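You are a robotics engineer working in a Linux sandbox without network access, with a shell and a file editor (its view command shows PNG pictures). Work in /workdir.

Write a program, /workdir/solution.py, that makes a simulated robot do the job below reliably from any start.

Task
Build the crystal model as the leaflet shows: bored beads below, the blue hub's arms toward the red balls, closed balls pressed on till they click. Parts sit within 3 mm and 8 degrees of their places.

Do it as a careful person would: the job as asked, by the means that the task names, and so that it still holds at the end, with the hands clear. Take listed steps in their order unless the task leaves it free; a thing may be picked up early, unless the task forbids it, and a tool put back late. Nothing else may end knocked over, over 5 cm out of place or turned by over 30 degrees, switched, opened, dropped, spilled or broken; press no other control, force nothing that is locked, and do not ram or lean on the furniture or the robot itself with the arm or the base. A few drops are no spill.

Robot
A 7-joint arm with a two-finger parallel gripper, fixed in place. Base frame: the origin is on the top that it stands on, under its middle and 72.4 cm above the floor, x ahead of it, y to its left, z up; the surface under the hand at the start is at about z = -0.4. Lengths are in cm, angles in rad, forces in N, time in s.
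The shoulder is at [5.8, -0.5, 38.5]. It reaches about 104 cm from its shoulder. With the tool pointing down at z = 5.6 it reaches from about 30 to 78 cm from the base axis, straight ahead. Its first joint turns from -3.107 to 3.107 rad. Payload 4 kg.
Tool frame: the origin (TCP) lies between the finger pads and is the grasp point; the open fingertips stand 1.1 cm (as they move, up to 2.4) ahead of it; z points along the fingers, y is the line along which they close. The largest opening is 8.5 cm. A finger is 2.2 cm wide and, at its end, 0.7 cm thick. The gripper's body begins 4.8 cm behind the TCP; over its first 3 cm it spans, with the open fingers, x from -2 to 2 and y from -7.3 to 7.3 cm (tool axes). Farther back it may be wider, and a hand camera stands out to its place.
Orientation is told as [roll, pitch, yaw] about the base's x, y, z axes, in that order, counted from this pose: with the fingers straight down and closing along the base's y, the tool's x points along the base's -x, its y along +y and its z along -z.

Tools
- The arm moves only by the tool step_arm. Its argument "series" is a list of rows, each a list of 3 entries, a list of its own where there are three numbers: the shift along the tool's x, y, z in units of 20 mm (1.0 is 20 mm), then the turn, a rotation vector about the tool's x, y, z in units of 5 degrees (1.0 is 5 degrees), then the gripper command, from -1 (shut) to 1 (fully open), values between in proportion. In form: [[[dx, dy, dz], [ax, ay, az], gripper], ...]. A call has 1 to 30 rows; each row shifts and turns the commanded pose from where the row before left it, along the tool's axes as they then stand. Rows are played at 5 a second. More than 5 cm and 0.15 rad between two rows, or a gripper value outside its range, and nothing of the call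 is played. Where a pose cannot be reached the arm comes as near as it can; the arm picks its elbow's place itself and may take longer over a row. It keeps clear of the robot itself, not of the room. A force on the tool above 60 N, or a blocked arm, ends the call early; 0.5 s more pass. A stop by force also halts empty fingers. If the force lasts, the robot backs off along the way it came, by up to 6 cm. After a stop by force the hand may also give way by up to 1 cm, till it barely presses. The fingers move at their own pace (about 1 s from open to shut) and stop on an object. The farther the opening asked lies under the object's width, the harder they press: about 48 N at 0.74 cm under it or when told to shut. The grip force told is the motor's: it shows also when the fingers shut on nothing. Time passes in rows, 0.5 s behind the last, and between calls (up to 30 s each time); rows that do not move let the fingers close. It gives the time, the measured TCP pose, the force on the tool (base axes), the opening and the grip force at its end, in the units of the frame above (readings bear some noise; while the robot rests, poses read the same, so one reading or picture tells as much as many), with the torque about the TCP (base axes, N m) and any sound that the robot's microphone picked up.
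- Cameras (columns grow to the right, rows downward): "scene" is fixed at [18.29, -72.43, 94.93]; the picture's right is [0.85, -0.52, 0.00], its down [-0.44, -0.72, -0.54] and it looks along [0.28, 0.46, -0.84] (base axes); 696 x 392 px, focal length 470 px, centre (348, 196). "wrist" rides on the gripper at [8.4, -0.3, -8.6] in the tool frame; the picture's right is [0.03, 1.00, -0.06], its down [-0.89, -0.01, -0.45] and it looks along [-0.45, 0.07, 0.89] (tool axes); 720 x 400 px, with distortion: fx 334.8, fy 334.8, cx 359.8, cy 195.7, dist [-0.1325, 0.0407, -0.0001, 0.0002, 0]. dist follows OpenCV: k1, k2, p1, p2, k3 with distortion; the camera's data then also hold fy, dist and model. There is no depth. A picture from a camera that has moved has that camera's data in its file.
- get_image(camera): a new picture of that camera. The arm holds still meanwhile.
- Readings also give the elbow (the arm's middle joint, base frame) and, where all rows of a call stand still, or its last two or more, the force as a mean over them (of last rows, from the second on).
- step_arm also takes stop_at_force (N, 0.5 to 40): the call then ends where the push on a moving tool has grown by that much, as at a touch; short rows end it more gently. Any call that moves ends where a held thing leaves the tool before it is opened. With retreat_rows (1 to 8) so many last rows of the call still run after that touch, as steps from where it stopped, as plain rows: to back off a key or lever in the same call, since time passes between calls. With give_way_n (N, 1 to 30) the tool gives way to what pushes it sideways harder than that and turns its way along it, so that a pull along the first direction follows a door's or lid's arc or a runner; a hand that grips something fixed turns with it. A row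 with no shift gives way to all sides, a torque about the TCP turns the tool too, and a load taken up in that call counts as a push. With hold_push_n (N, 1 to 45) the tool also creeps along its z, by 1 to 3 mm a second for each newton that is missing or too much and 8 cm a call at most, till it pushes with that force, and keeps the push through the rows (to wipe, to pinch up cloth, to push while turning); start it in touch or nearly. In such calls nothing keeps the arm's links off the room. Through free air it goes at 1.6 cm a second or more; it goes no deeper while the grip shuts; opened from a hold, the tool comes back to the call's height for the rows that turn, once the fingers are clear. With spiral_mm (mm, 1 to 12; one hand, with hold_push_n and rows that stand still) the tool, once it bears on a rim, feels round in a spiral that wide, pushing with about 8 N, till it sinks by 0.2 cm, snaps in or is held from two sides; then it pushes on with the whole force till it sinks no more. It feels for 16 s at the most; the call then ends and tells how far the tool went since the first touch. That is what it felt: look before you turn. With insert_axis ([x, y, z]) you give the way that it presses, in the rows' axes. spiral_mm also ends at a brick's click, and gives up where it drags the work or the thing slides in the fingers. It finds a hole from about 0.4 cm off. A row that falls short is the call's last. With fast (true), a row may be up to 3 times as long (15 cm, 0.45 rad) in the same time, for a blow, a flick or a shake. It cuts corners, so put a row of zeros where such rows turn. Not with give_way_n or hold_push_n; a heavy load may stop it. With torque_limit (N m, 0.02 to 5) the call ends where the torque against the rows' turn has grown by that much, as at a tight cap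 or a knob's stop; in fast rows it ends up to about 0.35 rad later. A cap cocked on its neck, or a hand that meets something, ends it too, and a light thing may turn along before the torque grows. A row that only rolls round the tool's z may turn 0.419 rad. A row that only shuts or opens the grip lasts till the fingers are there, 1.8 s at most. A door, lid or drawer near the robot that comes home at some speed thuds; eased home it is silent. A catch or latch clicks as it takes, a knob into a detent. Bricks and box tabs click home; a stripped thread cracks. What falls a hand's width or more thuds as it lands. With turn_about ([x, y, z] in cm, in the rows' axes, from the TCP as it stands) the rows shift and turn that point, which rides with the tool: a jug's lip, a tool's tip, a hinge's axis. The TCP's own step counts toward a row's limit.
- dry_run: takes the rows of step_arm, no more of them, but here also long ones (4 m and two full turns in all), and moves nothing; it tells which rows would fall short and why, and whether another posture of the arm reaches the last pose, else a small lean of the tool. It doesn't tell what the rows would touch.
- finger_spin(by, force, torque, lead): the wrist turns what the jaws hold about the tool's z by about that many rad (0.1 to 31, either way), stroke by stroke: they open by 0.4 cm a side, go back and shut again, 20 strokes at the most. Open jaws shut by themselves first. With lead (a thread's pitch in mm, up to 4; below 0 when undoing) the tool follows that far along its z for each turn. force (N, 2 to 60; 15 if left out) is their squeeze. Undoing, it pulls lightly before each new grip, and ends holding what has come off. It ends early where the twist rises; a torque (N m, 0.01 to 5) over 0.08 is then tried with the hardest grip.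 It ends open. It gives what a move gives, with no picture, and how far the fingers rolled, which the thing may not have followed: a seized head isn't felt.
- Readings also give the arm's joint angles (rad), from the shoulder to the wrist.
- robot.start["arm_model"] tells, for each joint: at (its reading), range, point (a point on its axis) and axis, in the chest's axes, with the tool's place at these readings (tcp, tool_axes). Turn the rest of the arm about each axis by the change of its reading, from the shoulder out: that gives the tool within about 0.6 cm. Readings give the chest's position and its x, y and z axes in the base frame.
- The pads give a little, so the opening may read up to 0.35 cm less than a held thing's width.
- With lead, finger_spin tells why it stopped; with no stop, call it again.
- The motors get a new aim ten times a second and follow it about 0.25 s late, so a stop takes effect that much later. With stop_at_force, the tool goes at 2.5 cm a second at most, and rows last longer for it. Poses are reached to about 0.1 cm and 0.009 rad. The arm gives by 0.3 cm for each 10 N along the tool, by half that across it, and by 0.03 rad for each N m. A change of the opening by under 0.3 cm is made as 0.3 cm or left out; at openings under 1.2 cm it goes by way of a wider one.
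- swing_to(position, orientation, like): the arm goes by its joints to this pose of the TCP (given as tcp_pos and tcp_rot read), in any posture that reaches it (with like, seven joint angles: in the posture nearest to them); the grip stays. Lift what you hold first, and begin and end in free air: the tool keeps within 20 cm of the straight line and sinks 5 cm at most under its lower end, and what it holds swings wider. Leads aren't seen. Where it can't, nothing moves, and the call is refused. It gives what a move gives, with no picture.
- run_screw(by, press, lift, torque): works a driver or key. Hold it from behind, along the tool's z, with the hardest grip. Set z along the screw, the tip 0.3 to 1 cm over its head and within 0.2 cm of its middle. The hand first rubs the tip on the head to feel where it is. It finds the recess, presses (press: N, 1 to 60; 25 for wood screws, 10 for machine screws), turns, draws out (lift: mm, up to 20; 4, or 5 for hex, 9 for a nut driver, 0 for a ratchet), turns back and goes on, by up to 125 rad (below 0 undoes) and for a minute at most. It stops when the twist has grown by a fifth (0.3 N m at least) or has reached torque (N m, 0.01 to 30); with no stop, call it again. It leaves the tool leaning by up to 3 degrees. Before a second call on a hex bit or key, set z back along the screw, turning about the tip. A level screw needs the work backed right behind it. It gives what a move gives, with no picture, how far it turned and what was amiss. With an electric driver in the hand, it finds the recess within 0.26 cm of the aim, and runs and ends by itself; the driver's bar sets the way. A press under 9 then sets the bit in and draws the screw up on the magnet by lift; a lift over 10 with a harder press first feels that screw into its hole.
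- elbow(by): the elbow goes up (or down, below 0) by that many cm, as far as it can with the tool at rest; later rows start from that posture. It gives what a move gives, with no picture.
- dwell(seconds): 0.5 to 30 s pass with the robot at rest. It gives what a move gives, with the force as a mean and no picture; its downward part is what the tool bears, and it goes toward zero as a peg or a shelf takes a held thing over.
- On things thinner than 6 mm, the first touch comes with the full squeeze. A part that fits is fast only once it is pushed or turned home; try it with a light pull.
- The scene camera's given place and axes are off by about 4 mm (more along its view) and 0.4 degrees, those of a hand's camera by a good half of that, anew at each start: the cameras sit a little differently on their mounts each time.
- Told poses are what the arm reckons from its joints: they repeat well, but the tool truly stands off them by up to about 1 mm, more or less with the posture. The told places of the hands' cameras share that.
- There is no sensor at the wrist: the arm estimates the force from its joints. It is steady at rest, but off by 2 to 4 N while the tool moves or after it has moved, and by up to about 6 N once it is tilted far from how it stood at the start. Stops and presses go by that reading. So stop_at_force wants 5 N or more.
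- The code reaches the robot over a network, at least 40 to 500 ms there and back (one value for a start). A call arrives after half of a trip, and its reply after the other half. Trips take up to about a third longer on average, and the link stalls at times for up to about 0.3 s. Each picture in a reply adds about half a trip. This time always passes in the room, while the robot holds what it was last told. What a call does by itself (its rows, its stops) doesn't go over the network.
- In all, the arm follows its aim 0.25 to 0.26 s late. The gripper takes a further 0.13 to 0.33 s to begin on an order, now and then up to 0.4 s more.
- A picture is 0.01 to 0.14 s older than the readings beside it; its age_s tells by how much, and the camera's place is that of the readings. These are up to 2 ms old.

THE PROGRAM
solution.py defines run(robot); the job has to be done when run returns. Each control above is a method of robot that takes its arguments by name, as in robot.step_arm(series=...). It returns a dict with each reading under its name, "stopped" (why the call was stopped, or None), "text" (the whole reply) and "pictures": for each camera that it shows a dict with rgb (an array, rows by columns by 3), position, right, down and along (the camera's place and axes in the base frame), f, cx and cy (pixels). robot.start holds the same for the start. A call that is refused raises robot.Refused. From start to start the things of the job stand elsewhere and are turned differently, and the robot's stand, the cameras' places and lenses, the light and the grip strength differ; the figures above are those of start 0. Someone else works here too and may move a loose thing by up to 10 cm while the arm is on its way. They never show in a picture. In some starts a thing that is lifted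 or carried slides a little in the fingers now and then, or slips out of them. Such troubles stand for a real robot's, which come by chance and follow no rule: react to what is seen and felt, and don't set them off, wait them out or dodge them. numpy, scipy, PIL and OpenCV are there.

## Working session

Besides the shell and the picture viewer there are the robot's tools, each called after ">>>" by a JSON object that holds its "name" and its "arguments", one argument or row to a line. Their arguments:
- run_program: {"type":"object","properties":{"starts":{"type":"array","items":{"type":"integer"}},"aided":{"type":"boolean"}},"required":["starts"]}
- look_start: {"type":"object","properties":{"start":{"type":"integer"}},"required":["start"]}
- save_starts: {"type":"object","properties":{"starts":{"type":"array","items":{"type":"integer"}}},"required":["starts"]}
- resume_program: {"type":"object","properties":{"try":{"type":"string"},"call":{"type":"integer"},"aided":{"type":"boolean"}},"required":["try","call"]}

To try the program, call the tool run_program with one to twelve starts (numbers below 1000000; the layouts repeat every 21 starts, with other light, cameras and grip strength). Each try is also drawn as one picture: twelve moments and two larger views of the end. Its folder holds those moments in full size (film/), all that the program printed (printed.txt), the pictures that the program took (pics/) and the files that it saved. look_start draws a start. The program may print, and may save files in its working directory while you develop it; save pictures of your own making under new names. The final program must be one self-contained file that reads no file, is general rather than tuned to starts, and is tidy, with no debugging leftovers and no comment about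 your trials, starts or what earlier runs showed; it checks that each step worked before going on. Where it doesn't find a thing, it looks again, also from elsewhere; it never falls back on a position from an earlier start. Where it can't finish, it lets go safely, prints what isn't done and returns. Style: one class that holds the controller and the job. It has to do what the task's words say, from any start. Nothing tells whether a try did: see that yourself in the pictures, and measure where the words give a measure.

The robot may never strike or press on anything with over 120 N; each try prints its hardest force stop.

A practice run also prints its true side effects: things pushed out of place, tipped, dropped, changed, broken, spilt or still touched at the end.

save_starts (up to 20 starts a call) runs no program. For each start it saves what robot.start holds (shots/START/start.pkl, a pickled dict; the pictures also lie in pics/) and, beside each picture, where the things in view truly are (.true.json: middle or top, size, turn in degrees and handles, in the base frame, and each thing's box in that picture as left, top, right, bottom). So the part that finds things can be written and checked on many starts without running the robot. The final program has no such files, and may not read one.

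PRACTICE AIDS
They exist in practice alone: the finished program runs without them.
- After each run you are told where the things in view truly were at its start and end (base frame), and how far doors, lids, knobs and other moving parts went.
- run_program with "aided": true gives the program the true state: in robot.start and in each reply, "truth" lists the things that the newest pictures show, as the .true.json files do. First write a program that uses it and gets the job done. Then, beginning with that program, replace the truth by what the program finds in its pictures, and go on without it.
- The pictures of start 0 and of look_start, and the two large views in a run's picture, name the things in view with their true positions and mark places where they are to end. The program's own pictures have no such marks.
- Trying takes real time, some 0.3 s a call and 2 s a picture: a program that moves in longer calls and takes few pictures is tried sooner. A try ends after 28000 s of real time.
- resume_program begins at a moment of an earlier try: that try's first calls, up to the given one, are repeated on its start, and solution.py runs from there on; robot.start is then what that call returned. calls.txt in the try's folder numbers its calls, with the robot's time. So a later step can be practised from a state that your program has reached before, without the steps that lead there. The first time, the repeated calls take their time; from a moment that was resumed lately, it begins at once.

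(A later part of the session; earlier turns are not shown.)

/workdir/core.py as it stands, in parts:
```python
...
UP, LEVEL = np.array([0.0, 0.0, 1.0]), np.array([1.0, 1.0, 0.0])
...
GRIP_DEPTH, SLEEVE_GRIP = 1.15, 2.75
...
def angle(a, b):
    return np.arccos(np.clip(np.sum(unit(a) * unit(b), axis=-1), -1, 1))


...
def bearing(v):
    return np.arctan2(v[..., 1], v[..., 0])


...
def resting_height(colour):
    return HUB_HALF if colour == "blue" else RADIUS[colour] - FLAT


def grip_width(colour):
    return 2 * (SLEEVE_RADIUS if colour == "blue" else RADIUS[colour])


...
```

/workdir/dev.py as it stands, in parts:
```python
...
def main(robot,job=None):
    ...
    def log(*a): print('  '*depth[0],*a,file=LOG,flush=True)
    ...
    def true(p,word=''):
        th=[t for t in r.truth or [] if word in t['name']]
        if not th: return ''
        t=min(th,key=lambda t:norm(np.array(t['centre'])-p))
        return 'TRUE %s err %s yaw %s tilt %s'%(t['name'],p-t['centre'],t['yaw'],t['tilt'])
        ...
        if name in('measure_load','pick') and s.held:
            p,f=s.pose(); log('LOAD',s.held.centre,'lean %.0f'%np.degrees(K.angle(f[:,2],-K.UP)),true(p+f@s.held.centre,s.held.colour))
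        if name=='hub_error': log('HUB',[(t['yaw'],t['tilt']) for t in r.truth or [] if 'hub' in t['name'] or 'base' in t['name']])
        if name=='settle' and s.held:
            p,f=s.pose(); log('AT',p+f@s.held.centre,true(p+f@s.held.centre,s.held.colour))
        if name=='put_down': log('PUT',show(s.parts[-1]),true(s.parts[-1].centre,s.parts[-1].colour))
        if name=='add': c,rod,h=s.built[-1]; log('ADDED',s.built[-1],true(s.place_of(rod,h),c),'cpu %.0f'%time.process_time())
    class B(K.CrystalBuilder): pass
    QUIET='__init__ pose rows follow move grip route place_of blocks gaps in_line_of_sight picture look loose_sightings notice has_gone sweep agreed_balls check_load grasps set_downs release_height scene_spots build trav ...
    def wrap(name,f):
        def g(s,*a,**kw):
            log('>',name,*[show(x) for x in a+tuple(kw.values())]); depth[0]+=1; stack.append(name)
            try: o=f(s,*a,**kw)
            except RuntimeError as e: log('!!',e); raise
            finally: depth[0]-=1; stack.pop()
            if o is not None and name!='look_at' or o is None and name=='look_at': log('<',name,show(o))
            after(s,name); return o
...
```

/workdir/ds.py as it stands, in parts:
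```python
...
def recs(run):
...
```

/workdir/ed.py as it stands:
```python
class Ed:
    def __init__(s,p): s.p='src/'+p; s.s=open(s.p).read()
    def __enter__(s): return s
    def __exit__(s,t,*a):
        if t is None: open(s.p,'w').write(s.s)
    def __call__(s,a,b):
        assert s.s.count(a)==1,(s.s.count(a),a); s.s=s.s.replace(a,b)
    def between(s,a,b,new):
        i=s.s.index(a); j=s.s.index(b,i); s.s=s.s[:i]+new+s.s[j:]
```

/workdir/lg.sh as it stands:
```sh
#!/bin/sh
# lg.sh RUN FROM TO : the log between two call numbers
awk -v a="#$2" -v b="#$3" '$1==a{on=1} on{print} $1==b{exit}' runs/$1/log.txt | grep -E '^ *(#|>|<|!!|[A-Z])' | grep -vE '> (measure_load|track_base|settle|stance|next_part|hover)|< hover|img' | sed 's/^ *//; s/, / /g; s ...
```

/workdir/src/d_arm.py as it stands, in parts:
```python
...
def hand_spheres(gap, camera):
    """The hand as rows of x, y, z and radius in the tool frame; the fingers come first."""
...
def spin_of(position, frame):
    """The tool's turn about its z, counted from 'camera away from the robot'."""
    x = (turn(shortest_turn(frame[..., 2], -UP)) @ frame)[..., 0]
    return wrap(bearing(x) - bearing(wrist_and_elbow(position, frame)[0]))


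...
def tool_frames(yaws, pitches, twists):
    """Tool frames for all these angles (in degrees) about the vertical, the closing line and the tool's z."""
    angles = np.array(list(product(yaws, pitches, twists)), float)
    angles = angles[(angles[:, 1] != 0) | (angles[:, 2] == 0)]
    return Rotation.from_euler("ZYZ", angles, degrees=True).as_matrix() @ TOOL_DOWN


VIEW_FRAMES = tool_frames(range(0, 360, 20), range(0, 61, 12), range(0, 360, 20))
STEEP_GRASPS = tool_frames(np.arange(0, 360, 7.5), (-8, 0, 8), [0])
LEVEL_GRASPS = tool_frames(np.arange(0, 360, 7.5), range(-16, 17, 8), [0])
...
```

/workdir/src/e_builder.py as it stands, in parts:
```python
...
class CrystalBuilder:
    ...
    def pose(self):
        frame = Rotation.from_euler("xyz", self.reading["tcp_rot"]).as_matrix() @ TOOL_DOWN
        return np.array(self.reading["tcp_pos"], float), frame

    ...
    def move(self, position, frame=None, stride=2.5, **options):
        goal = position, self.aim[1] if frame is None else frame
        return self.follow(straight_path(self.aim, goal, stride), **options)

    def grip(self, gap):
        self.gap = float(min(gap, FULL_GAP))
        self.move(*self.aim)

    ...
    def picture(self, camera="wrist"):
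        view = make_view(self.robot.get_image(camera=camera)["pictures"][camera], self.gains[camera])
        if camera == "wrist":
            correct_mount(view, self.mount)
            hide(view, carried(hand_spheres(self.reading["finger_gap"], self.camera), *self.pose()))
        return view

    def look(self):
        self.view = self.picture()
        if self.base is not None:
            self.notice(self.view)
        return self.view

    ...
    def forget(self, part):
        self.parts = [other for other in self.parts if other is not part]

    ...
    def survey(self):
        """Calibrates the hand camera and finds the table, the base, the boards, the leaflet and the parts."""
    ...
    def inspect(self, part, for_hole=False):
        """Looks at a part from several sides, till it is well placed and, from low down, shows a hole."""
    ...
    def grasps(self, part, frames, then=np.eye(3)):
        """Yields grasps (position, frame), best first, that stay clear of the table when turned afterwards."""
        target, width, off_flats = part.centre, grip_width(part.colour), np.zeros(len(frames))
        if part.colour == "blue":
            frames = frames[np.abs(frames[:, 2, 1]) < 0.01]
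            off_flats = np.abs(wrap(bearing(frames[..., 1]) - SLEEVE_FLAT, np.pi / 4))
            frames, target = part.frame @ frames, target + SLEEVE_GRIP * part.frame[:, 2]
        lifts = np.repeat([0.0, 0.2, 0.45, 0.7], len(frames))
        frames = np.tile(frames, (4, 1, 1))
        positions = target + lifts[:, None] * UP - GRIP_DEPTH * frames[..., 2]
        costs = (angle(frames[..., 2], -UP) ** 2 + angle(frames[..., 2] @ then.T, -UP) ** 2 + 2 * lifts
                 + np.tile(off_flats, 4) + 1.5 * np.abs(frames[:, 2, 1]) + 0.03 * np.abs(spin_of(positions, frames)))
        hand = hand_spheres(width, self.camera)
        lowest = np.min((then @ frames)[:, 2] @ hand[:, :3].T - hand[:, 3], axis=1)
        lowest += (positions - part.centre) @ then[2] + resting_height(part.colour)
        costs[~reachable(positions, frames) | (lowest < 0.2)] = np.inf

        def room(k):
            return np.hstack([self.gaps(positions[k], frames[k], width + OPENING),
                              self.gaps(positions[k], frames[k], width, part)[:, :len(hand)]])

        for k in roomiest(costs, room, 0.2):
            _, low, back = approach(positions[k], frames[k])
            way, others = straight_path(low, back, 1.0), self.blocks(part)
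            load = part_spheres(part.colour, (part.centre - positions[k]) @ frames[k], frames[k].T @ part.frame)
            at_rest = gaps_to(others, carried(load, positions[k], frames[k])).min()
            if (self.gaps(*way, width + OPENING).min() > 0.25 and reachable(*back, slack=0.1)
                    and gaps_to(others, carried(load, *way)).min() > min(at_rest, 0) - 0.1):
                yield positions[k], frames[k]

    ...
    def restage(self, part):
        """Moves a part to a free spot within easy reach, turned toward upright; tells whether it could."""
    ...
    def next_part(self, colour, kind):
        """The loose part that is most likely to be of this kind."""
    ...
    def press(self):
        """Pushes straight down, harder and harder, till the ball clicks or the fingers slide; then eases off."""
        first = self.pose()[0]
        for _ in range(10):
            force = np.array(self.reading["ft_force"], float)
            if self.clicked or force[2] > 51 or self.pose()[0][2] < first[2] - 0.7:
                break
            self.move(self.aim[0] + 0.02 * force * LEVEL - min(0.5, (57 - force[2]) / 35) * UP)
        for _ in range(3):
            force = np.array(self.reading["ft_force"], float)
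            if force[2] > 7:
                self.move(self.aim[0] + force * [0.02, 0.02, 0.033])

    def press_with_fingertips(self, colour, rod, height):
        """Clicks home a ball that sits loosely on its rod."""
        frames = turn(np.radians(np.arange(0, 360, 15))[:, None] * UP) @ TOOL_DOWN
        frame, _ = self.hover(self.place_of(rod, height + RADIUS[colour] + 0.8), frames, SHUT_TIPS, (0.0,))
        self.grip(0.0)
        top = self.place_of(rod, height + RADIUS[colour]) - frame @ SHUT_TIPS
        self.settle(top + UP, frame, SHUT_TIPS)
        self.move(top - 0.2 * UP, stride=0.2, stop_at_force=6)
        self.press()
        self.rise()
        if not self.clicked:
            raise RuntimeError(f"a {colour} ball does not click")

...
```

```bash
cd /workdir && grep -A48 "> restage <red \[50.02" runs/012_start13/log.txt | grep -vE '> (measure_load|track_base|settle|stance|next_part|hover)|< hover|img' | sed 's/^ *//; s/, / /g' | cut -c1-130; echo; sh lg.sh 012_start13 528 537; echo;  sh lg.sh 012_start13 567 573; echo; sh lg.sh 012_start13 797 804; echo; sh lg.sh 012_start13 903 907
```

```text
> restage <red [50.02  0.09  1.14] n10 hole 107 d0 f1>
> arm_spheres [56.24 -2.23  9.88] z[-0.59  0.   -0.81]
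< arm_spheres arr
> arm_spheres arr arr 4.40
< arm_spheres arr
> arm_spheres [56.24 -2.23  9.88] z[-0.59  0.   -0.81]
< arm_spheres arr
> arm_spheres arr arr 3.00
< arm_spheres arr
> arm_spheres [56.24 -2.23  9.88] z[-0.59  0.   -0.81]
< arm_spheres arr
> arm_spheres [56.24 -2.23  9.88] z[-0.59  0.   -0.81]
< arm_spheres arr
> arm_spheres arr arr 4.40
< arm_spheres arr
> pick <red [50.02  0.09  1.14] n10 hole 107 d0 f1> generator
< pick False
> pick <red [50.02  0.09  1.14] n10 hole 107 d0 f1> generator
< pick False
> pick <red [50.02  0.09  1.14] n10 hole 107 d0 f1> generator
> arm_spheres [56.24 -2.23  9.88] z[-0.59  0.   -0.81]
< arm_spheres arr
> arm_spheres arr arr 4.40
< arm_spheres arr
> arm_spheres [56.24 -2.23  9.88] z[-0.59  0.   -0.81]
< arm_spheres arr
> arm_spheres arr arr 3.00
< arm_spheres arr
> arm_spheres [56.24 -2.23  9.88] z[-0.59  0.   -0.81]
< arm_spheres arr
> arm_spheres [56.24 -2.23  9.88] z[-0.59  0.   -0.81]
< arm_spheres arr
> arm_spheres arr arr 4.40
< arm_spheres arr
> arm_spheres [56.24 -2.23  9.88] z[-0.59  0.   -0.81]
< arm_spheres arr
> arm_spheres [56.24 -2.23  9.88] z[-0.59  0.   -0.81]
< arm_spheres arr
> arm_spheres arr arr 4.40
< arm_spheres arr
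> arm_spheres [56.24 -2.23  9.88] z[-0.59  0.   -0.81]
< arm_spheres arr
> arm_spheres arr arr 4.40
< arm_spheres arr
> arm_spheres [56.24 -2.23  9.88] z[-0.59  0.   -0.81]
< arm_spheres arr
> arm_spheres arr arr None
< arm_spheres arr
> arm_spheres [56.24 -2.23  9.88] z[-0.59  0.   -0.81]

#529 t657 1 [57.05 -0.48 7.82] [-0.002 -0.56 3.011] F [-0.3 0.1 -0.7] g 4.49 0.1 q   
#530 t660 2 [54.4 -0.12 3.64] [-0.002 -0.56 3.011] F [1.1 -1.2 -0.6] g 4.49 0.1 q   
#531 t661 1 [54.39 -0.11 2.56] [-0.002 -0.56 3.011] F [2.2 -1.4 -1.5] g 4.49 0.1 q   
#532 t662 1 [54.38 -0.11 2.57] [-0.002 -0.56 3.011] F [2.2 -1.4 -1.1] g 2.96 40.9 q   
#533 t663 1 [54.39 -0.1 3.63] [-0.002 -0.56 3.011] F [2.6 -2.1 -1.1] g 2.96 40.8 q   
#534 t664 2 [56.94 -0.5 7.86] [-0.002 -0.562 3.009] F [1.5 -0.9 0.2] g 2.96 40.7 q   
< pick True
LOAD [0.21 0.   1.48] lean 32 TRUE red ball err [ 2.53 -0.42  5.39] yaw -75.0 tilt 124
> put_down z[ 0.28 -0.01 -0.96]
> arm_spheres [56.99 -0.47  7.87] z[-0.53  0.07 -0.85]
< arm_spheres arr
> arm_spheres [56.99 -0.47  7.87] z[-0.53  0.07 -0.85]
< arm_spheres arr
> arm_spheres arr arr 4.40
< arm_spheres arr
> arm_spheres [56.99 -0.47  7.87] z[-0.53  0.07 -0.85]
< arm_spheres arr
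> arm_spheres arr arr 4.40
< arm_spheres arr
> arm_spheres [56.99 -0.47  7.87] z[-0.53  0.07 -0.85]
< arm_spheres arr
> arm_spheres arr arr None
< arm_spheres arr
> arm_spheres [56.99 -0.47  7.87] z[-0.53  0.07 -0.85]
< arm_spheres arr
> arm_spheres arr arr None
< arm_spheres arr
> arm_spheres [56.99 -0.47  7.87] z[-0.53  0.07 -0.85]
< arm_spheres arr
> arm_spheres [[56.99 -0.47  8.78]
< arm_spheres arr
> arm_spheres [56.99 -0.47  7.87] z[-0.53  0.07 -0.85]
< arm_spheres arr
> arm_spheres [56.99 -0.47  7.87] z[-0.53  0.07 -0.85] None
< arm_spheres arr
> arm_spheres [56.99 -0.47  7.87] z[-0.53  0.07 -0.85]
< arm_spheres arr
> arm_spheres [[47.96 -2.38  8.95]
< arm_spheres arr
> arm_spheres [56.99 -0.47  7.87] z[-0.53  0.07 -0.85]
< arm_spheres arr
> arm_spheres [47.96 -2.38  8.22] z[ 0.28 -0.01 -0.96] None
< arm_spheres arr
#536 t666 1 [57.0 -0.46 9.7] [-0.002 -0.56 3.011] F [0.9 0.3 -1.2] g 1.76 0.0 q  STOP row 1: the held thing left the tool; the commande
#537 t667 1 [56.99 -0.46 9.68] [-0.002 -0.562 3.011] F [1.0 -0.2 -1.3] g 3.76 0.1 q   

#567 t712 2 [61.9 3.27 3.45] [0.002 0.0 -3.011] F [-0.2 -0.6 -0.9] g 4.45 0.1 q   
#568 t713 1 [61.95 3.21 2.42] [0.002 -0.002 -3.011] F [-1.5 1.1 0.3] g 4.45 0.1 q   
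#569 t714 1 [61.95 3.22 2.46] [0.002 0.0 -3.011] F [-1.5 0.9 0.8] g 2.96 40.9 q   
#570 t715 1 [62.03 3.33 3.5] [0.002 0.0 -3.011] F [-2.1 -0.3 -1.3] g 2.96 40.9 q   
#571 t716 2 [61.95 3.27 8.54] [0.002 -0.002 -3.011] F [-2.1 -0.9 -0.2] g 2.96 40.9 q   
< pick True
LOAD [ 0.03 -0.    1.31] lean 0 TRUE red ball err [-0.02 -0.03  6.03] yaw -16.0 tilt 71
> thread ball (0 0) 14.40
> arm_spheres [61.97  3.28  8.51] z[-0. -0. -1.]
< arm_spheres arr
> arm_spheres arr arr 3.00
< arm_spheres arr
> arm_spheres [61.97  3.28  8.51] z[-0. -0. -1.]
< arm_spheres arr
> arm_spheres arr arr 3.80
< arm_spheres arr
> arm_spheres [61.97  3.28  8.51] z[-0. -0. -1.]
< arm_spheres arr
> arm_spheres arr arr 3.00
< arm_spheres arr
> arm_spheres [61.97  3.28  8.51] z[-0. -0. -1.]
< arm_spheres arr
> arm_spheres arr arr 3.80
< arm_spheres arr
> arm_spheres [61.97  3.28  8.51] z[-0. -0. -1.]
< arm_spheres arr
> arm_spheres arr arr 3.00
< arm_spheres arr
> arm_spheres [61.97  3.28  8.51] z[-0. -0. -1.]
< arm_spheres arr
> arm_spheres arr arr 3.80
< arm_spheres arr
> arm_spheres [61.97  3.28  8.51] z[-0. -0. -1.]
< arm_spheres arr
> arm_spheres arr arr 3.00
< arm_spheres arr
> arm_spheres [61.97  3.28  8.51] z[-0. -0. -1.]
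< arm_spheres arr
> arm_spheres arr arr 3.80
< arm_spheres arr
> arm_spheres [61.97  3.28  8.51] z[-0. -0. -1.]
< arm_spheres arr
> arm_spheres arr arr 3.00
< arm_spheres arr
> arm_spheres [61.97  3.28  8.51] z[-0. -0. -1.]
< arm_spheres arr
> arm_spheres arr arr 3.80
< arm_spheres arr
> arm_spheres [61.97  3.28  8.51] z[-0. -0. -1.]
< arm_spheres arr
> arm_spheres arr arr None
< arm_spheres arr
> arm_spheres [61.97  3.28  8.51] z[-0. -0. -1.]
< arm_spheres arr
> arm_spheres arr arr None
< arm_spheres arr
> arm_spheres [61.97  3.28  8.51] z[-0. -0. -1.]
< arm_spheres arr
> arm_spheres arr arr None
< arm_spheres arr
> arm_spheres [61.97  3.28  8.51] z[-0. -0. -1.]
< arm_spheres arr
> arm_spheres arr arr None
< arm_spheres arr
> arm_spheres [61.97  3.28  8.51] z[-0. -0. -1.]
< arm_spheres arr
> arm_spheres arr arr None
< arm_spheres arr
> arm_spheres [61.97  3.28  8.51] z[-0. -0. -1.]
< arm_spheres arr
> arm_spheres [61.97  3.28  8.51] z[-0. -0. -1.] None
< arm_spheres arr
> arm_spheres [61.97  3.28  8.51] z[-0. -0. -1.]
< arm_spheres arr
> arm_spheres [[ 52.72 -16.98  19.79]] arr None
< arm_spheres arr
> arm_spheres [61.97  3.28  8.51] z[-0. -0. -1.]
< arm_spheres arr
> arm_spheres [ 52.72 -16.98  19.79] z[-0. -0. -1.] None
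< arm_spheres arr
#573 t718 4 [62.0 3.33 19.84] [0.0 0.001 -3.01] F [-1.3 0.3 -0.2] g 1.76 0.1 q  STOP row 4: the held thing left the tool; the commanded

#797 t1015 1 [80.25 -16.28 8.21] [0.0 0.279 2.874] F [-2.8 0.1 0.5] g 4.88 0.0 q   
#798 t1018 2 [81.54 -16.58 3.4] [0.0 0.277 2.874] F [-3.5 -0.1 -1.5] g 4.88 0.0 q   
#799 t1019 1 [81.58 -16.7 2.37] [0.0 0.277 2.874] F [-2.2 0.1 0.1] g 4.88 0.1 q   
#800 t1020 1 [81.57 -16.7 2.39] [0.0 0.279 2.874] F [-2.0 0.3 0.7] g 3.31 40.7 q   
#801 t1021 1 [81.56 -16.56 3.37] [0.0 0.277 2.874] F [-2.9 -1.3 -1.2] g 3.31 41.0 q   
#802 t1023 3 [80.22 -16.28 8.31] [0.0 0.279 2.874] F [-3.1 -1.4 -1.0] g 3.31 40.5 q   
< pick True
LOAD [-0.01 -0.    1.12] lean 16 TRUE green ball err [-1.4   0.34  5.83] yaw -116.0 tilt 0
> thread ball (-5 -5) 14.40
> arm_spheres [ 80.23 -16.27   8.24] z[ 0.26 -0.07 -0.96]
< arm_spheres arr
> arm_spheres arr arr 3.40
< arm_spheres arr
> arm_spheres [ 80.23 -16.27   8.24] z[ 0.26 -0.07 -0.96]
< arm_spheres arr
> arm_spheres arr arr 4.20
< arm_spheres arr
> arm_spheres [ 80.23 -16.27   8.24] z[ 0.26 -0.07 -0.96]
< arm_spheres arr
> arm_spheres arr arr 3.40
< arm_spheres arr
> arm_spheres [ 80.23 -16.27   8.24] z[ 0.26 -0.07 -0.96]
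< arm_spheres arr
> arm_spheres arr arr 4.20
< arm_spheres arr
> arm_spheres [ 80.23 -16.27   8.24] z[ 0.26 -0.07 -0.96]
< arm_spheres arr
> arm_spheres arr arr 3.40
< arm_spheres arr
> arm_spheres [ 80.23 -16.27   8.24] z[ 0.26 -0.07 -0.96]
< arm_spheres arr
> arm_spheres arr arr 4.20
< arm_spheres arr
> arm_spheres [ 80.23 -16.27   8.24] z[ 0.26 -0.07 -0.96]
< arm_spheres arr
> arm_spheres arr arr 3.40
< arm_spheres arr
> arm_spheres [ 80.23 -16.27   8.24] z[ 0.26 -0.07 -0.96]
< arm_spheres arr
> arm_spheres arr arr 4.20
< arm_spheres arr
> arm_spheres [ 80.23 -16.27   8.24] z[ 0.26 -0.07 -0.96]
< arm_spheres arr
> arm_spheres arr arr 3.40
< arm_spheres arr
> arm_spheres [ 80.23 -16.27   8.24] z[ 0.26 -0.07 -0.96]
< arm_spheres arr
> arm_spheres arr arr 4.20
< arm_spheres arr
> arm_spheres [ 80.23 -16.27   8.24] z[ 0.26 -0.07 -0.96]
< arm_spheres arr
> arm_spheres arr arr None
< arm_spheres arr
> arm_spheres [ 80.23 -16.27   8.24] z[ 0.26 -0.07 -0.96]
< arm_spheres arr
> arm_spheres arr arr None
< arm_spheres arr
> arm_spheres [ 80.23 -16.27   8.24] z[ 0.26 -0.07 -0.96]
< arm_spheres arr
> arm_spheres arr arr None
< arm_spheres arr
> arm_spheres [ 80.23 -16.27   8.24] z[ 0.26 -0.07 -0.96]
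< arm_spheres arr
> arm_spheres arr arr None
< arm_spheres arr
> arm_spheres [ 80.23 -16.27   8.24] z[ 0.26 -0.07 -0.96]
< arm_spheres arr
> arm_spheres arr arr None
< arm_spheres arr
> arm_spheres [ 80.23 -16.27   8.24] z[ 0.26 -0.07 -0.96]
< arm_spheres arr
> arm_spheres [ 80.23 -16.27   8.24] z[ 0.26 -0.07 -0.96] None
< arm_spheres arr
> arm_spheres [ 80.23 -16.27   8.24] z[ 0.26 -0.07 -0.96]
< arm_spheres arr
> arm_spheres [[ 51.59 -23.91  19.78]] arr None
< arm_spheres arr
> arm_spheres [ 80.23 -16.27   8.24] z[ 0.26 -0.07 -0.96]
< arm_spheres arr
> arm_spheres [ 51.59 -23.91  19.78] z[ 0.23 -0.14 -0.96] None
< arm_spheres arr
#804 t1025 4 [80.28 -16.27 19.9] [0.0 0.281 2.874] F [-1.1 -0.4 1.0] g 2.16 0.2 q  STOP row 4: the held thing left the tool; the comman

#903 t1151 2 [50.46 0.04 3.46] [0.0 0.0 3.138] F [-2.3 -0.9 -0.5] g 4.84 0.1 q   
#904 t1152 1 [50.45 0.03 2.44] [0.0 0.0 3.138] F [-0.7 0.1 0.6] g 4.84 0.1 q   
#905 t1153 1 [50.44 0.03 2.46] [0.0 0.0 3.138] F [-0.7 -0.3 1.2] g 3.35 38.5 q   
#906 t1154 1 [50.32 0.05 3.47] [-0.002 0.0 3.138] F [-1.5 0.2 -2.0] g 3.35 38.2 q   
#907 t1156 3 [50.42 0.04 8.53] [-0.002 0.002 3.138] F [-1.1 -2.6 -0.9] g 2.24 0.1 q  STOP row 3: the held thing left the tool; the comm
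```

```bash
cd /workdir && sed -i "s/forget load_height/arm_spheres forget load_height/" dev.py && sed -i '/arm_spheres/d; /^ *\[/d' runs/012*/log.txt && cat > t6.py <<'E'
from ds import *
import sys
for s in sys.argv[1:]:
    R=recs(s)
    for a,r,c in zip(R,R[1:],R[2:]):
        if r.held and r.stack[-1]=='put_down' and not a.held:
            col=r.held[0]; ta=true(a,a.p+6*a.R[:,2],col); tr=true(r,r.p+r.R@r.held[1],col); tc=true(c,c.p+6*c.R[:,2],col)
            ug,up=a.R[2],r.R[2]
            print('#%d'%a.n,ta['name'],'tilt',ta['tilt'],'turn %.0f'%np.degrees(K.angle(ug,up)),'held',tr['tilt'],'after',tc['tilt'],'ug',ug,'up',up,'load',(np.array(tr['centre'])-r.p)@r.R,'gap',r.reading['finger_gap'],'rolled',(np.array(tc['centre'])-tr['centre']-5*r.R[:,2]+K.UP))
E
python3 t6.py runs/012_start0 runs/012_start13; grep -A45 "> press_with" runs/012_start0/log.txt | grep -E "^ *#.* t[0-9]|> press" | sed 's/^ *//; s/, / /g' | cut -c1-130 | head -18
```

```text
#175 blue hub tilt 0 turn 0 held 2 after 0 ug [ 0.53 -0.   -0.85] up [ 0.53  0.   -0.85] load [-1.42  0.06  3.34] gap 1.12 rolled [ 0.09 -0.04  0.03]
#197 green bead tilt 90 turn 0 held 87 after 90 ug [ 0.8  -0.22 -0.56] up [ 0.8  -0.22 -0.56] load [-0.56  0.    1.48] gap 3.31 rolled [-0.08 -0.13  0.1 ]
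#242 green bead tilt 90 turn 69 held 21 after 106 ug [-0.28  0.   -0.96] up [ 0.8   0.01 -0.6 ] load [0.09 0.01 1.54] gap 3.08 rolled [ 1.99 -0.76 -0.08]
#266 green bead tilt 108 turn 69 held 39 after 72 ug [-0.28 -0.   -0.96] up [ 0.8  -0.03 -0.6 ] load [-0.01  0.04  1.72] gap 3.11 rolled [ 0.66 -0.23  0.22]
#288 green bead tilt 72 turn 69 held 141 after 146 ug [ 0.74  0.   -0.67] up [-0.36  0.   -0.93] load [-0.04 -0.02  1.27] gap 3.08 rolled [-0.05  0.11  0.07]
#311 green bead tilt 146 turn 69 held 77 after 72 ug [-0.53  0.   -0.85] up [ 0.6  -0.02 -0.8 ] load [0.16 0.03 1.56] gap 3.08 rolled [-0.02  0.14  0.1 ]
#333 green bead tilt 72 turn 69 held 141 after 146 ug [ 0.53 -0.   -0.85] up [-0.6  -0.01 -0.8 ] load [-0.28 -0.01  1.48] gap 3.08 rolled [0.05 0.01 0.1 ]
#358 green bead tilt 146 turn 69 held 77 after 72 ug [-0.64 -0.   -0.77] up [ 0.48  0.04 -0.88] load [0.28 0.06 1.5 ] gap 3.08 rolled [-0.23  0.14 -0.02]
#380 green bead tilt 72 turn 69 held 141 after 146 ug [ 0.53 -0.   -0.85] up [-0.6  -0.06 -0.8 ] load [-0.41  0.03  1.66] gap 3.08 rolled [ 0.07  0.22 -0.01]
#402 green bead tilt 146 turn 69 held 77 after 72 ug [-0.53 -0.   -0.85] up [ 0.6 -0.  -0.8] load [0.09 0.03 1.07] gap 3.08 rolled [ 0.14 -0.15 -0.29]
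#424 green bead tilt 72 turn 69 held 140 after 108 ug [ 0.53  0.   -0.85] up [-0.6  -0.01 -0.8 ] load [-0.24 -0.01  1.45] gap 3.11 rolled [-0.97  0.24 -0.09]
#446 green bead tilt 108 turn 69 held 176 after 180 ug [ 0.41 -0.   -0.91] up [-0.7   0.05 -0.71] load [-0.36 -0.01  1.74] gap 3.17 rolled [ 0.08 -0.01 -0.06]
#375 red ball tilt 71 turn 49 held 23 after 0 ug [ 0.28  0.   -0.96] up [-0.54  0.06 -0.84] load [-0.22 -0.08  1.71] gap 2.89 rolled [0.54 0.13 0.01]
#397 red ball tilt 0 turn 25 held 25 after 146 ug [ 0. -0. -1.] up [-0.42  0.02 -0.91] load [-0.    0.03  1.52] gap 2.83 rolled [3.19 0.33 0.04]
#419 red ball tilt 146 turn 49 held 97 after 124 ug [-0.41 -0.   -0.91] up [ 0.42  0.03 -0.91] load [ 0.39 -0.15  1.95] gap 2.96 rolled [ 0.62 -0.04  0.14]
#441 red ball tilt 124 turn 49 held 75 after 146 ug [-0.28 -0.   -0.96] up [ 0.54  0.05 -0.84] load [ 0.22 -0.11  1.81] gap 2.96 rolled [ 1.81 -0.23  0.1 ]
#473 red ball tilt 146 turn 49 held 97 after 124 ug [-0.41  0.   -0.91] up [ 0.42  0.05 -0.91] load [ 0.33 -0.08  1.82] gap 2.96 rolled [0.71 0.08 0.04]
#495 red ball tilt 124 turn 48 held 75 after 124 ug [-0.27  0.   -0.96] up [ 0.54  0.06 -0.84] load [ 0.28 -0.13  1.75] gap 2.96 rolled [ 1.22 -0.2  -0.09]
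#604 red ball tilt 110 turn 0 held 110 after 146 ug [-0.14  0.   -0.99] up [-0.13  0.   -0.99] load [-0.01 -0.09  1.53] gap 2.83 rolled [2.96 4.49 0.16]
#646 red ball tilt 146 turn 49 held 97 after 102 ug [-0.53  0.   -0.85] up [ 0.29 -0.03 -0.96] load [ 0.3  -0.09  1.59] gap 2.96 rolled [0.25 0.09 0.09]
#670 red ball tilt 102 turn 49 held 53 after 75 ug [-0.14 -0.   -0.99] up [ 0.65 -0.06 -0.76] load [ 0.22 -0.09  1.75] gap 2.96 rolled [ 0.53 -0.1  -0.02]
#693 red ball tilt 75 turn 53 held 22 after 0 ug [-0.41  0.   -0.91] up [ 0.48  0.04 -0.88] load [ 0.39 -0.11  1.72] gap 2.96 rolled [-0.6   0.14 -0.02]
#853 green ball tilt 145 turn 69 held 77 after 77 ug [ 0.39 -0.11 -0.91] up [-0.71 -0.01 -0.7 ] load [-0.18  0.05  1.51] gap 3.35 rolled [-0.03 -0.07  0.1 ]
#877 green ball tilt 77 turn 69 held 8 after 0 ug [ 0.41  0.   -0.91] up [-0.71 -0.02 -0.71] load [-0.28  0.06  1.57] gap 3.35 rolled [0.51 0.08 0.04]
#928 green ball tilt 102 turn 49 held 50 after 58 ug [-0.46 -0.27 -0.85] up [ 0.16  0.27 -0.95] load [0.28 0.02 1.73] gap 3.24 rolled [0.54 0.19 0.04]
#955 green ball tilt 58 turn 51 held 9 after 0 ug [-0.65 -0.   -0.76] up [ 0.19 -0.05 -0.98] load [ 0.19 -0.11  1.27] gap 3.31 rolled [ 0.02 -0.18  0.2 ]
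> press_with_fingertips red (-5 0) 9.40
#594 t760 1 [47.83 -35.57 20.98] [-0.018 0.002 -2.355] F [0.6 0.5 0.8] g 3.8 0.1 q   
#596 t762 1 [47.86 -35.59 21.03] [-0.016 0.002 -2.353] F [0.6 0.0 0.8] g 0.0 38.3 q   
#597 t764 3 [47.91 -35.56 13.67] [-0.007 -0.005 -2.353] F [0.2 1.0 0.7] g 0.0 38.4 q   
#598 t764 1 [47.99 -35.59 13.82] [-0.007 -0.003 -2.353] F [0.0 1.0 0.4] g 0.0 38.3 q   
#599 t765 1 [48.01 -35.62 13.81] [0.0 0.007 -2.353] F [0.6 0.3 -1.4] g 0.0 38.0 q   
#600 t766 1 [47.97 -35.6 13.8] [0.0 0.007 -2.353] F [0.6 0.1 -1.4] g 0.0 39.0 q   
#601 t768 6 [47.98 -35.64 13.01] [0.002 -0.001 -2.353] F [-0.1 -1.3 0.1] g 0.0 38.0 q  STOP stopped in row 6: the force on the too
> press
#602 t768 1 [48.03 -35.66 12.99] [0.004 -0.001 -2.353] F [-2.2 0.9 8.3] g 0.0 37.9 q   
#603 t769 1 [48.05 -35.68 12.91] [0.006 0.0 -2.353] F [-3.6 3.3 16.6] g 0.0 38.0 q   
#604 t770 1 [48.1 -35.71 12.89] [0.011 -0.002 -2.353] F [-4.0 3.0 22.1] g 0.0 38.0 q   
#605 t771 1 [48.04 -35.69 12.82] [0.014 -0.002 -2.353] F [-4.7 4.1 29.5] g 0.0 38.0 q   {'heard': 'snap'}
#606 t772 1 [47.98 -35.61 12.83] [0.012 0.0 -2.353] F [0.3 1.3 14.0] g 0.0 38.0 q   
#607 t772 1 [47.98 -35.61 12.84] [0.011 0.0 -2.353] F [3.0 -1.1 5.4] g 0.0 38.0 q   
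#608 t774 3 [47.75 -35.44 19.6] [0.004 -0.002 -2.354] F [1.3 0.3 -1.2] g 0.0 38.2 q   
> press_with_fingertips green (-5 5) 14.40
#716 t894 1 [43.11 -34.92 21.39] [-0.002 -0.005 2.102] F [-0.1 -0.6 -2.1] g 4.25 0.0 q   
```

```bash
cd /workdir && for n in 430 452 484 506 657 681; do sh lg.sh 012_start13 $n $((n+8)) 120 | grep -A6 LOAD | grep -v -E "^(<|>|PUT)"| head -6; echo; done
```

```text
(no output)
```

```bash
cd /workdir && grep -B8 "PUT <red" runs/012_start13/log.txt | grep -E "#.* t[0-9]|LOAD|PUT" | sed 's/^ *//; s/, / /g; s/STOP stopped in/STOP/' | cut -c1-110 | sed -n 22,49p
```

```text
LOAD [ 0.25 -0.02  1.97] lean 25 TRUE red ball err [-0.12 -0.13 -0.08] yaw -87.0 tilt 97
#429 t522 2 [51.48 -0.04 3.67] [0.03 0.427 3.14] F [-2.2 0.2 -0.9] g 2.96 41.1 q   
#430 t524 9 [51.4 0.07 2.85] [0.031 0.428 3.142] F [-3.6 -0.3 -0.1] g 2.96 40.4 q  STOP row 9: the force on th
#431 t526 1 [51.44 0.08 2.83] [0.031 0.428 3.142] F [-4.0 -1.0 -0.4] g 4.45 0.0 q   
#432 t526 1 [51.43 0.07 3.77] [0.031 0.428 3.14] F [-4.0 0.2 0.3] g 4.45 0.0 q   
#433 t528 2 [49.34 0.19 8.27] [0.032 0.429 3.14] F [-1.9 0.0 0.1] g 4.45 0.1 q   
PUT <red [53.18 -0.02  0.94] n1 hole 56 d0 f0> TRUE red ball err [-0.02 -0.12 -0.16] yaw -72.0 tilt 124
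LOAD [ 0.13 -0.02  1.87] lean 33 TRUE red ball err [-0.05 -0.09 -0.09] yaw -104.0 tilt 75
#451 t549 2 [51.43 0.05 3.56] [0.059 0.567 -3.131] F [-4.9 0.9 -0.3] g 2.96 40.8 q   
#452 t552 9 [51.41 0.03 2.65] [0.059 0.567 -3.13] F [-2.6 -1.6 -0.4] g 2.96 41.0 q  STOP row 9: the force on t
#453 t553 1 [51.42 0.03 2.64] [0.059 0.567 -3.13] F [-2.5 -1.5 -0.1] g 4.45 0.0 q   
#454 t554 1 [51.36 0.1 3.53] [0.059 0.567 -3.13] F [-3.3 -1.3 -1.2] g 4.45 0.0 q   
#455 t555 3 [48.68 0.37 7.74] [0.059 0.567 -3.131] F [-2.3 -3.1 -0.5] g 4.45 0.0 q   
PUT <red [54.36 -0.22  0.95] n1 hole 32 d0 f0> TRUE red ball err [ 0.06 -0.12 -0.25] yaw -64.0 tilt 146
LOAD [0.2  0.01 1.86] lean 25 TRUE red ball err [-0.1  -0.1  -0.08] yaw -89.0 tilt 97
#483 t594 2 [51.62 0.11 3.55] [0.056 0.429 -3.141] F [-3.0 -1.2 -2.1] g 2.96 40.6 q   
#484 t597 9 [51.53 0.14 2.72] [0.056 0.429 -3.141] F [-1.5 -1.7 -0.7] g 2.96 40.5 q  STOP row 8: the force on 
#485 t598 1 [51.53 0.14 2.71] [0.056 0.429 -3.14] F [-1.4 -1.5 -1.1] g 4.39 0.0 q   
#486 t599 1 [51.54 0.07 3.65] [0.056 0.429 -3.14] F [-2.6 -0.6 -1.8] g 4.39 0.0 q   
#487 t600 3 [49.53 0.4 8.29] [0.056 0.431 -3.141] F [-2.9 -0.9 -0.2] g 4.39 0.1 q   
PUT <red [53.18  0.06  0.96] n1 hole 56 d0 f0> TRUE red ball err [-0.12 -0.14 -0.14] yaw -72.0 tilt 124
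LOAD [ 0.15 -0.01  1.81] lean 33 TRUE red ball err [-0.08 -0.13 -0.12] yaw -105.0 tilt 75
#505 t621 2 [51.41 0.07 3.46] [0.066 0.567 -3.129] F [-2.1 0.1 -0.3] g 2.96 40.9 q   
#506 t623 9 [51.4 0.1 2.55] [0.066 0.567 -3.129] F [-4.1 -2.3 2.0] g 2.96 40.1 q  STOP row 9: the force on the
#507 t625 1 [51.39 0.1 2.55] [0.066 0.567 -3.129] F [-3.6 -2.4 1.1] g 4.39 0.1 q   
#508 t626 1 [51.31 0.12 3.5] [0.065 0.567 -3.129] F [-3.0 -0.9 -2.2] g 4.39 0.1 q   
#509 t627 2 [48.72 0.46 7.72] [0.065 0.569 -3.129] F [-4.0 0.0 -0.2] g 4.39 0.0 q   
PUT <red [53.79 -0.12  0.95] n1 hole 54 d0 f0> TRUE red ball err [-0.01 -0.12 -0.15] yaw -75.0 tilt 124
```

```bash
cd /workdir && python3 - <<'E'
from ed import Ed
with Ed('e_builder.py') as r:
    r.between('''        first = self.pose()[0]
''','    def press_with_fingertips','''        (start, frame), level = self.aim, self.pose()[0][2]
        for _ in range(10):
            force = np.array(self.reading["ft_force"], float)
            if self.clicked or force[2] > 51 or self.pose()[0][2] < level - 0.55:
                break
            goal = self.aim[0] + 0.02 * force * LEVEL - min(0.3, (55 - force[2]) / 35) * UP
            if not self.move(goal):
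                break
            # The arm gives under the load, so its readings don't tell where it aims.
            self.aim = goal, frame
        self.move(start)

''')
    r.between('''        lifts = np.repeat([0.0, 0.2''','''        hand = hand_spheres(width, self.camera)''','''        lifts, setbacks = np.repeat(GRIP_SHIFTS, len(frames), axis=0).T
        frames, off_flats = np.tile(frames, (len(GRIP_SHIFTS), 1, 1)), np.tile(off_flats, len(GRIP_SHIFTS))
        positions = target + lifts[:, None] * UP - (GRIP_DEPTH + setbacks[:, None]) * frames[..., 2]
        costs = (angle(frames[..., 2], -UP) ** 2 + angle(frames[..., 2] @ then.T, -UP) ** 2 + off_flats
                 + 2 * (lifts + setbacks) + 1.5 * np.abs(frames[:, 2, 1]) + 0.03 * np.abs(spin_of(positions, frames)))
''')
    r('(lowest < 0.2)','(lowest < 0.03)')
with Ed('d_arm.py') as r:
    r('''STEEP_GRASPS =''','''# A grasp may sit higher on the part, or farther back along the fingers.
GRIP_SHIFTS = [(0.0, 0.0), (0.2, 0.0), (0.45, 0.0), (0.7, 0.0), (0.15, 0.3), (0.15, 0.6)]
STEEP_GRASPS =''')
E
sh build.sh; cat > job1.py <<'E'
import numpy as np, core as K
from numpy.linalg import norm
def job(b,log,true):
    b.survey(); r=b.robot
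    for col,targets in (('red',[20,28,35,45,50,55,60,65,70,75,80,85,90,95,100,105,110,80,60,45,56,79,101,124,79,68,56]),('green',[20,28,35,45,50,56,62,68,79,90,101,112,124,56])):
        part=b.next_part(col,'ball'); b.inspect(part); b.restage(part); part=b.parts[-1]
        def T():
            b.picture(); return min((t for t in r.truth if col in t['name']),key=lambda t:norm(np.array(t['centre'])-c))
        c=part.centre.copy(); home=c.copy(); w=K.grip_width(col)
        yaw=np.degrees(K.bearing(c-K.SHOULDER))+180
        F=lambda p:K.tool_frames([yaw],[p],[0])[0]
        sgn=1 if F(40)[2,0]>0 else -1
        d=1.75 if col=='red' else 1.45
        for tg in targets:
            t=T(); c=np.array(t['centre']); dl=tg-t['tilt']; dl=np.clip(dl,-100,100)
            f1,f2=F(sgn*(10-dl/2)),F(sgn*(10+dl/2))
            b.grip(w+1.4); p=c+.15*K.UP-d*f1[:,2]; b.move(p+5*K.UP,f1); b.move(p+K.UP,f1); b.move(p,f1,stop_at_force=9); b.grip(w-1.2)
            b.move(p+4*K.UP); t=T(); pos,fr=b.pose(); load=(np.array(t['centre'])-pos)@fr
            q=home*K.LEVEL+(b.table+K.resting_height(col))*K.UP-f2@load
            b.move(q+4*K.UP,f2); b.move(q+K.UP); h=T(); b.move(q-.3*K.UP,stride=.15,stop_at_force=5); c=home; h2=T(); g=b.reading['finger_gap']
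            b.grip(w+1.4); b.move(q+4*K.UP); a=T()
            log('RES',col,'held',h['tilt'],'down',h2['tilt'],'z %.2f'%(h2['centre'][2]-b.table),'gap',g,'after',a['tilt'],np.array(a['centre'])-h2['centre'])
        b.forget(part); b.look()
E
cat > solution.py <<'E'
import sys; sys.path.insert(0,'/workdir')
import dev, job1
def run(robot): dev.main(robot,job1.job)
E
```

```text
(no output)
```

>>> {"name": "run_program", "arguments": {
  "starts": [5],
  "aided": true
}}

```text
start 5: the program ran to its end; ended at 678 s after 733 calls; force stops 0; side effects: none; picture: runs/013_start5/film.png
truly, at the start (base frame, cm): crystal model base middle [45.7, -23.4, 6.8], turned -9.0 degrees; green bead middle [35.2, -12.1, 1.1], turned 151.0 degrees; green bead middle [12.7, -31.3, 1.1], turned 107.0 degrees; green bead middle [31.4, -33.5, 1.1], turned -20.0 degrees; green bead middle [88.4, -33.5, 1.1], turned -13.0 degrees; red bead middle [29.1, -11.2, 0.9], turned -27.0 degrees; blue hub middle [85.3, -23.5, 3.2], turned -25.0 degrees; green ball middle [29.2, -22.9, 2.4], turned -168.0 degrees; green ball middle [77.3, -35.5, 2.4], turned -53.0 degrees; green ball middle [57.5, -38.4, 1.2], turned -41.0 degrees; green ball middle [47.8, -39.1, 1.2], turned -170.0 degrees; red ball middle [23.4, -22.2, 2.2], turned -74.0 degrees; red ball middle [4.6, -28.3, 1.0], turned 81.0 degrees; red ball middle [60.4, -25.0, 2.2], turned 168.0 degrees; red ball middle [66.4, -17.8, 1.0], turned -65.0 degrees; red ball middle [25.7, -16.3, 2.2], turned 5.0 degrees
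truly, at the end (base frame, cm): crystal model base middle [45.8, -23.1, 6.8], turned -10.0 degrees; green bead middle [35.2, -12.1, 1.1], turned 151.0 degrees; green bead middle [12.7, -31.3, 1.1], turned 107.0 degrees; green bead middle [26.8, -37.9, 1.1], turned 101.0 degrees; green bead middle [88.4, -33.5, 1.1], turned -13.0 degrees; red bead middle [29.1, -11.2, 0.9], turned -27.0 degrees; blue hub middle [85.3, -23.5, 3.2], turned -25.0 degrees; green ball middle [29.2, -22.9, 2.4], turned -168.0 degrees; green ball middle [77.3, -35.5, 2.4], turned -53.0 degrees; green ball middle [57.5, -38.4, 1.2], turned -41.0 degrees; green ball middle [36.7, -33.9, 1.2], turned -160.0 degrees; red ball middle [23.4, -22.2, 2.2], turned -74.0 degrees; red ball middle [4.6, -28.3, 1.0], turned 81.0 degrees; red ball middle [39.4, -37.1, 1.0], turned 109.0 degrees; red ball middle [66.4, -17.8, 1.0], turned -65.0 degrees; red ball middle [25.7, -16.3, 2.2], turned 5.0 degrees
```

```bash
cd /workdir && grep -h -E "RES|Error" runs/013_start5/log.txt
```

```text
 RES red held 20 down 20 z 1.52 gap 2.97 after 0 [ 0.3 -0.4 -0.1]
 RES red held 28 down 28 z 1.52 gap 2.97 after 123 [-2.   1.4 -0.1]
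 RES red held 36 down 36 z 1.52 gap 2.71 after 39 [0.1 0.3 0. ]
 RES red held 45 down 45 z 1.52 gap 2.97 after 124 [-1.3  1.4 -0.1]
 RES red held 50 down 50 z 1.52 gap 2.97 after 75 [-0.5  0.4 -0.1]
 RES red held 55 down 55 z 1.42 gap 2.97 after 75 [-0.3  0.4  0. ]
 RES red held 60 down 60 z 1.42 gap 2.97 after 61 [0. 0. 0.]
 RES red held 64 down 64 z 1.42 gap 2.97 after 61 [0.1 0.  0. ]
 RES red held 70 down 70 z 1.42 gap 2.97 after 81 [-0.1  0.2  0. ]
 RES red held 75 down 75 z 1.42 gap 2.97 after 81 [-0.1  0.1  0. ]
 RES red held 80 down 80 z 1.42 gap 2.97 after 81 [0. 0. 0.]
 RES red held 85 down 85 z 1.42 gap 2.97 after 75 [ 0.1 -0.3  0. ]
 RES red held 89 down 89 z 1.42 gap 2.97 after 75 [ 0.2 -0.2  0. ]
 RES red held 95 down 95 z 1.42 gap 2.97 after 102 [-0.1  0.2  0. ]
 RES red held 100 down 100 z 1.42 gap 2.97 after 102 [0. 0. 0.]
 RES red held 105 down 105 z 1.42 gap 2.97 after 102 [0. 0. 0.]
 RES red held 110 down 110 z 1.42 gap 2.97 after 102 [ 0.1 -0.2  0. ]
 RES red held 81 down 80 z 1.42 gap 2.97 after 75 [ 0.1 -0.1  0. ]
 RES red held 60 down 60 z 1.42 gap 2.97 after 61 [0. 0. 0.]
 RES red held 45 down 45 z 1.52 gap 2.97 after 124 [-1.3  1.4 -0.1]
 RES red held 56 down 56 z 1.42 gap 2.97 after 75 [-0.4  0.4  0. ]
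 RES red held 78 down 78 z 1.42 gap 2.97 after 75 [ 0.1 -0.1  0. ]
 RES red held 100 down 100 z 1.42 gap 2.97 after 102 [-0.1  0.1  0. ]
 RES red held 124 down 124 z 1.42 gap 2.97 after 124 [ 0.  -0.1  0. ]
 RES red held 79 down 79 z 1.42 gap 2.97 after 75 [ 0.1 -0.1  0. ]
 RES red held 68 down 68 z 1.42 gap 2.97 after 75 [-0.1  0.2  0. ]
 RES red held 56 down 56 z 1.42 gap 2.97 after 124 [-1.1  1.2  0. ]
 RES green held 20 down 22 z 4.52 gap 3.07 after 74 [-0.6 -3.2 -3. ]
 RES green held 116 down 110 z 4.22 gap 3.17 after 0 [ 6.7 -4.  -2.6]
 RES green held 35 down 35 z 1.72 gap 3.37 after 36 [0.1 0.1 0. ]
 RES green held 45 down 45 z 1.72 gap 3.33 after 65 [-0.3  0.5 -0.1]
 RES green held 50 down 50 z 1.72 gap 3.27 after 58 [-0.2  0.2 -0.1]
 RES green held 57 down 57 z 1.62 gap 3.33 after 58 [-0.1  0.1  0. ]
 RES green held 62 down 62 z 1.62 gap 3.33 after 58 [ 0.1 -0.1  0. ]
 RES green held 69 down 69 z 1.62 gap 3.33 after 58 [ 0.2 -0.2  0. ]
 RES green held 80 down 79 z 1.72 gap 3.33 after 58 [ 0.3 -0.4 -0.1]
 RES green held 90 down 90 z 1.72 gap 3.33 after 102 [-0.4  0.1 -0.1]
 RES green held 101 down 101 z 1.62 gap 3.37 after 102 [0. 0. 0.]
 RES green held 112 down 112 z 1.62 gap 3.37 after 102 [ 0.1 -0.3  0. ]
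 RES green held 123 down 123 z 1.62 gap 3.37 after 122 [ 0.   0.  -0.1]
 RES green held 57 down 57 z 1.62 gap 3.37 after 58 [0.1 0.1 0. ]
```

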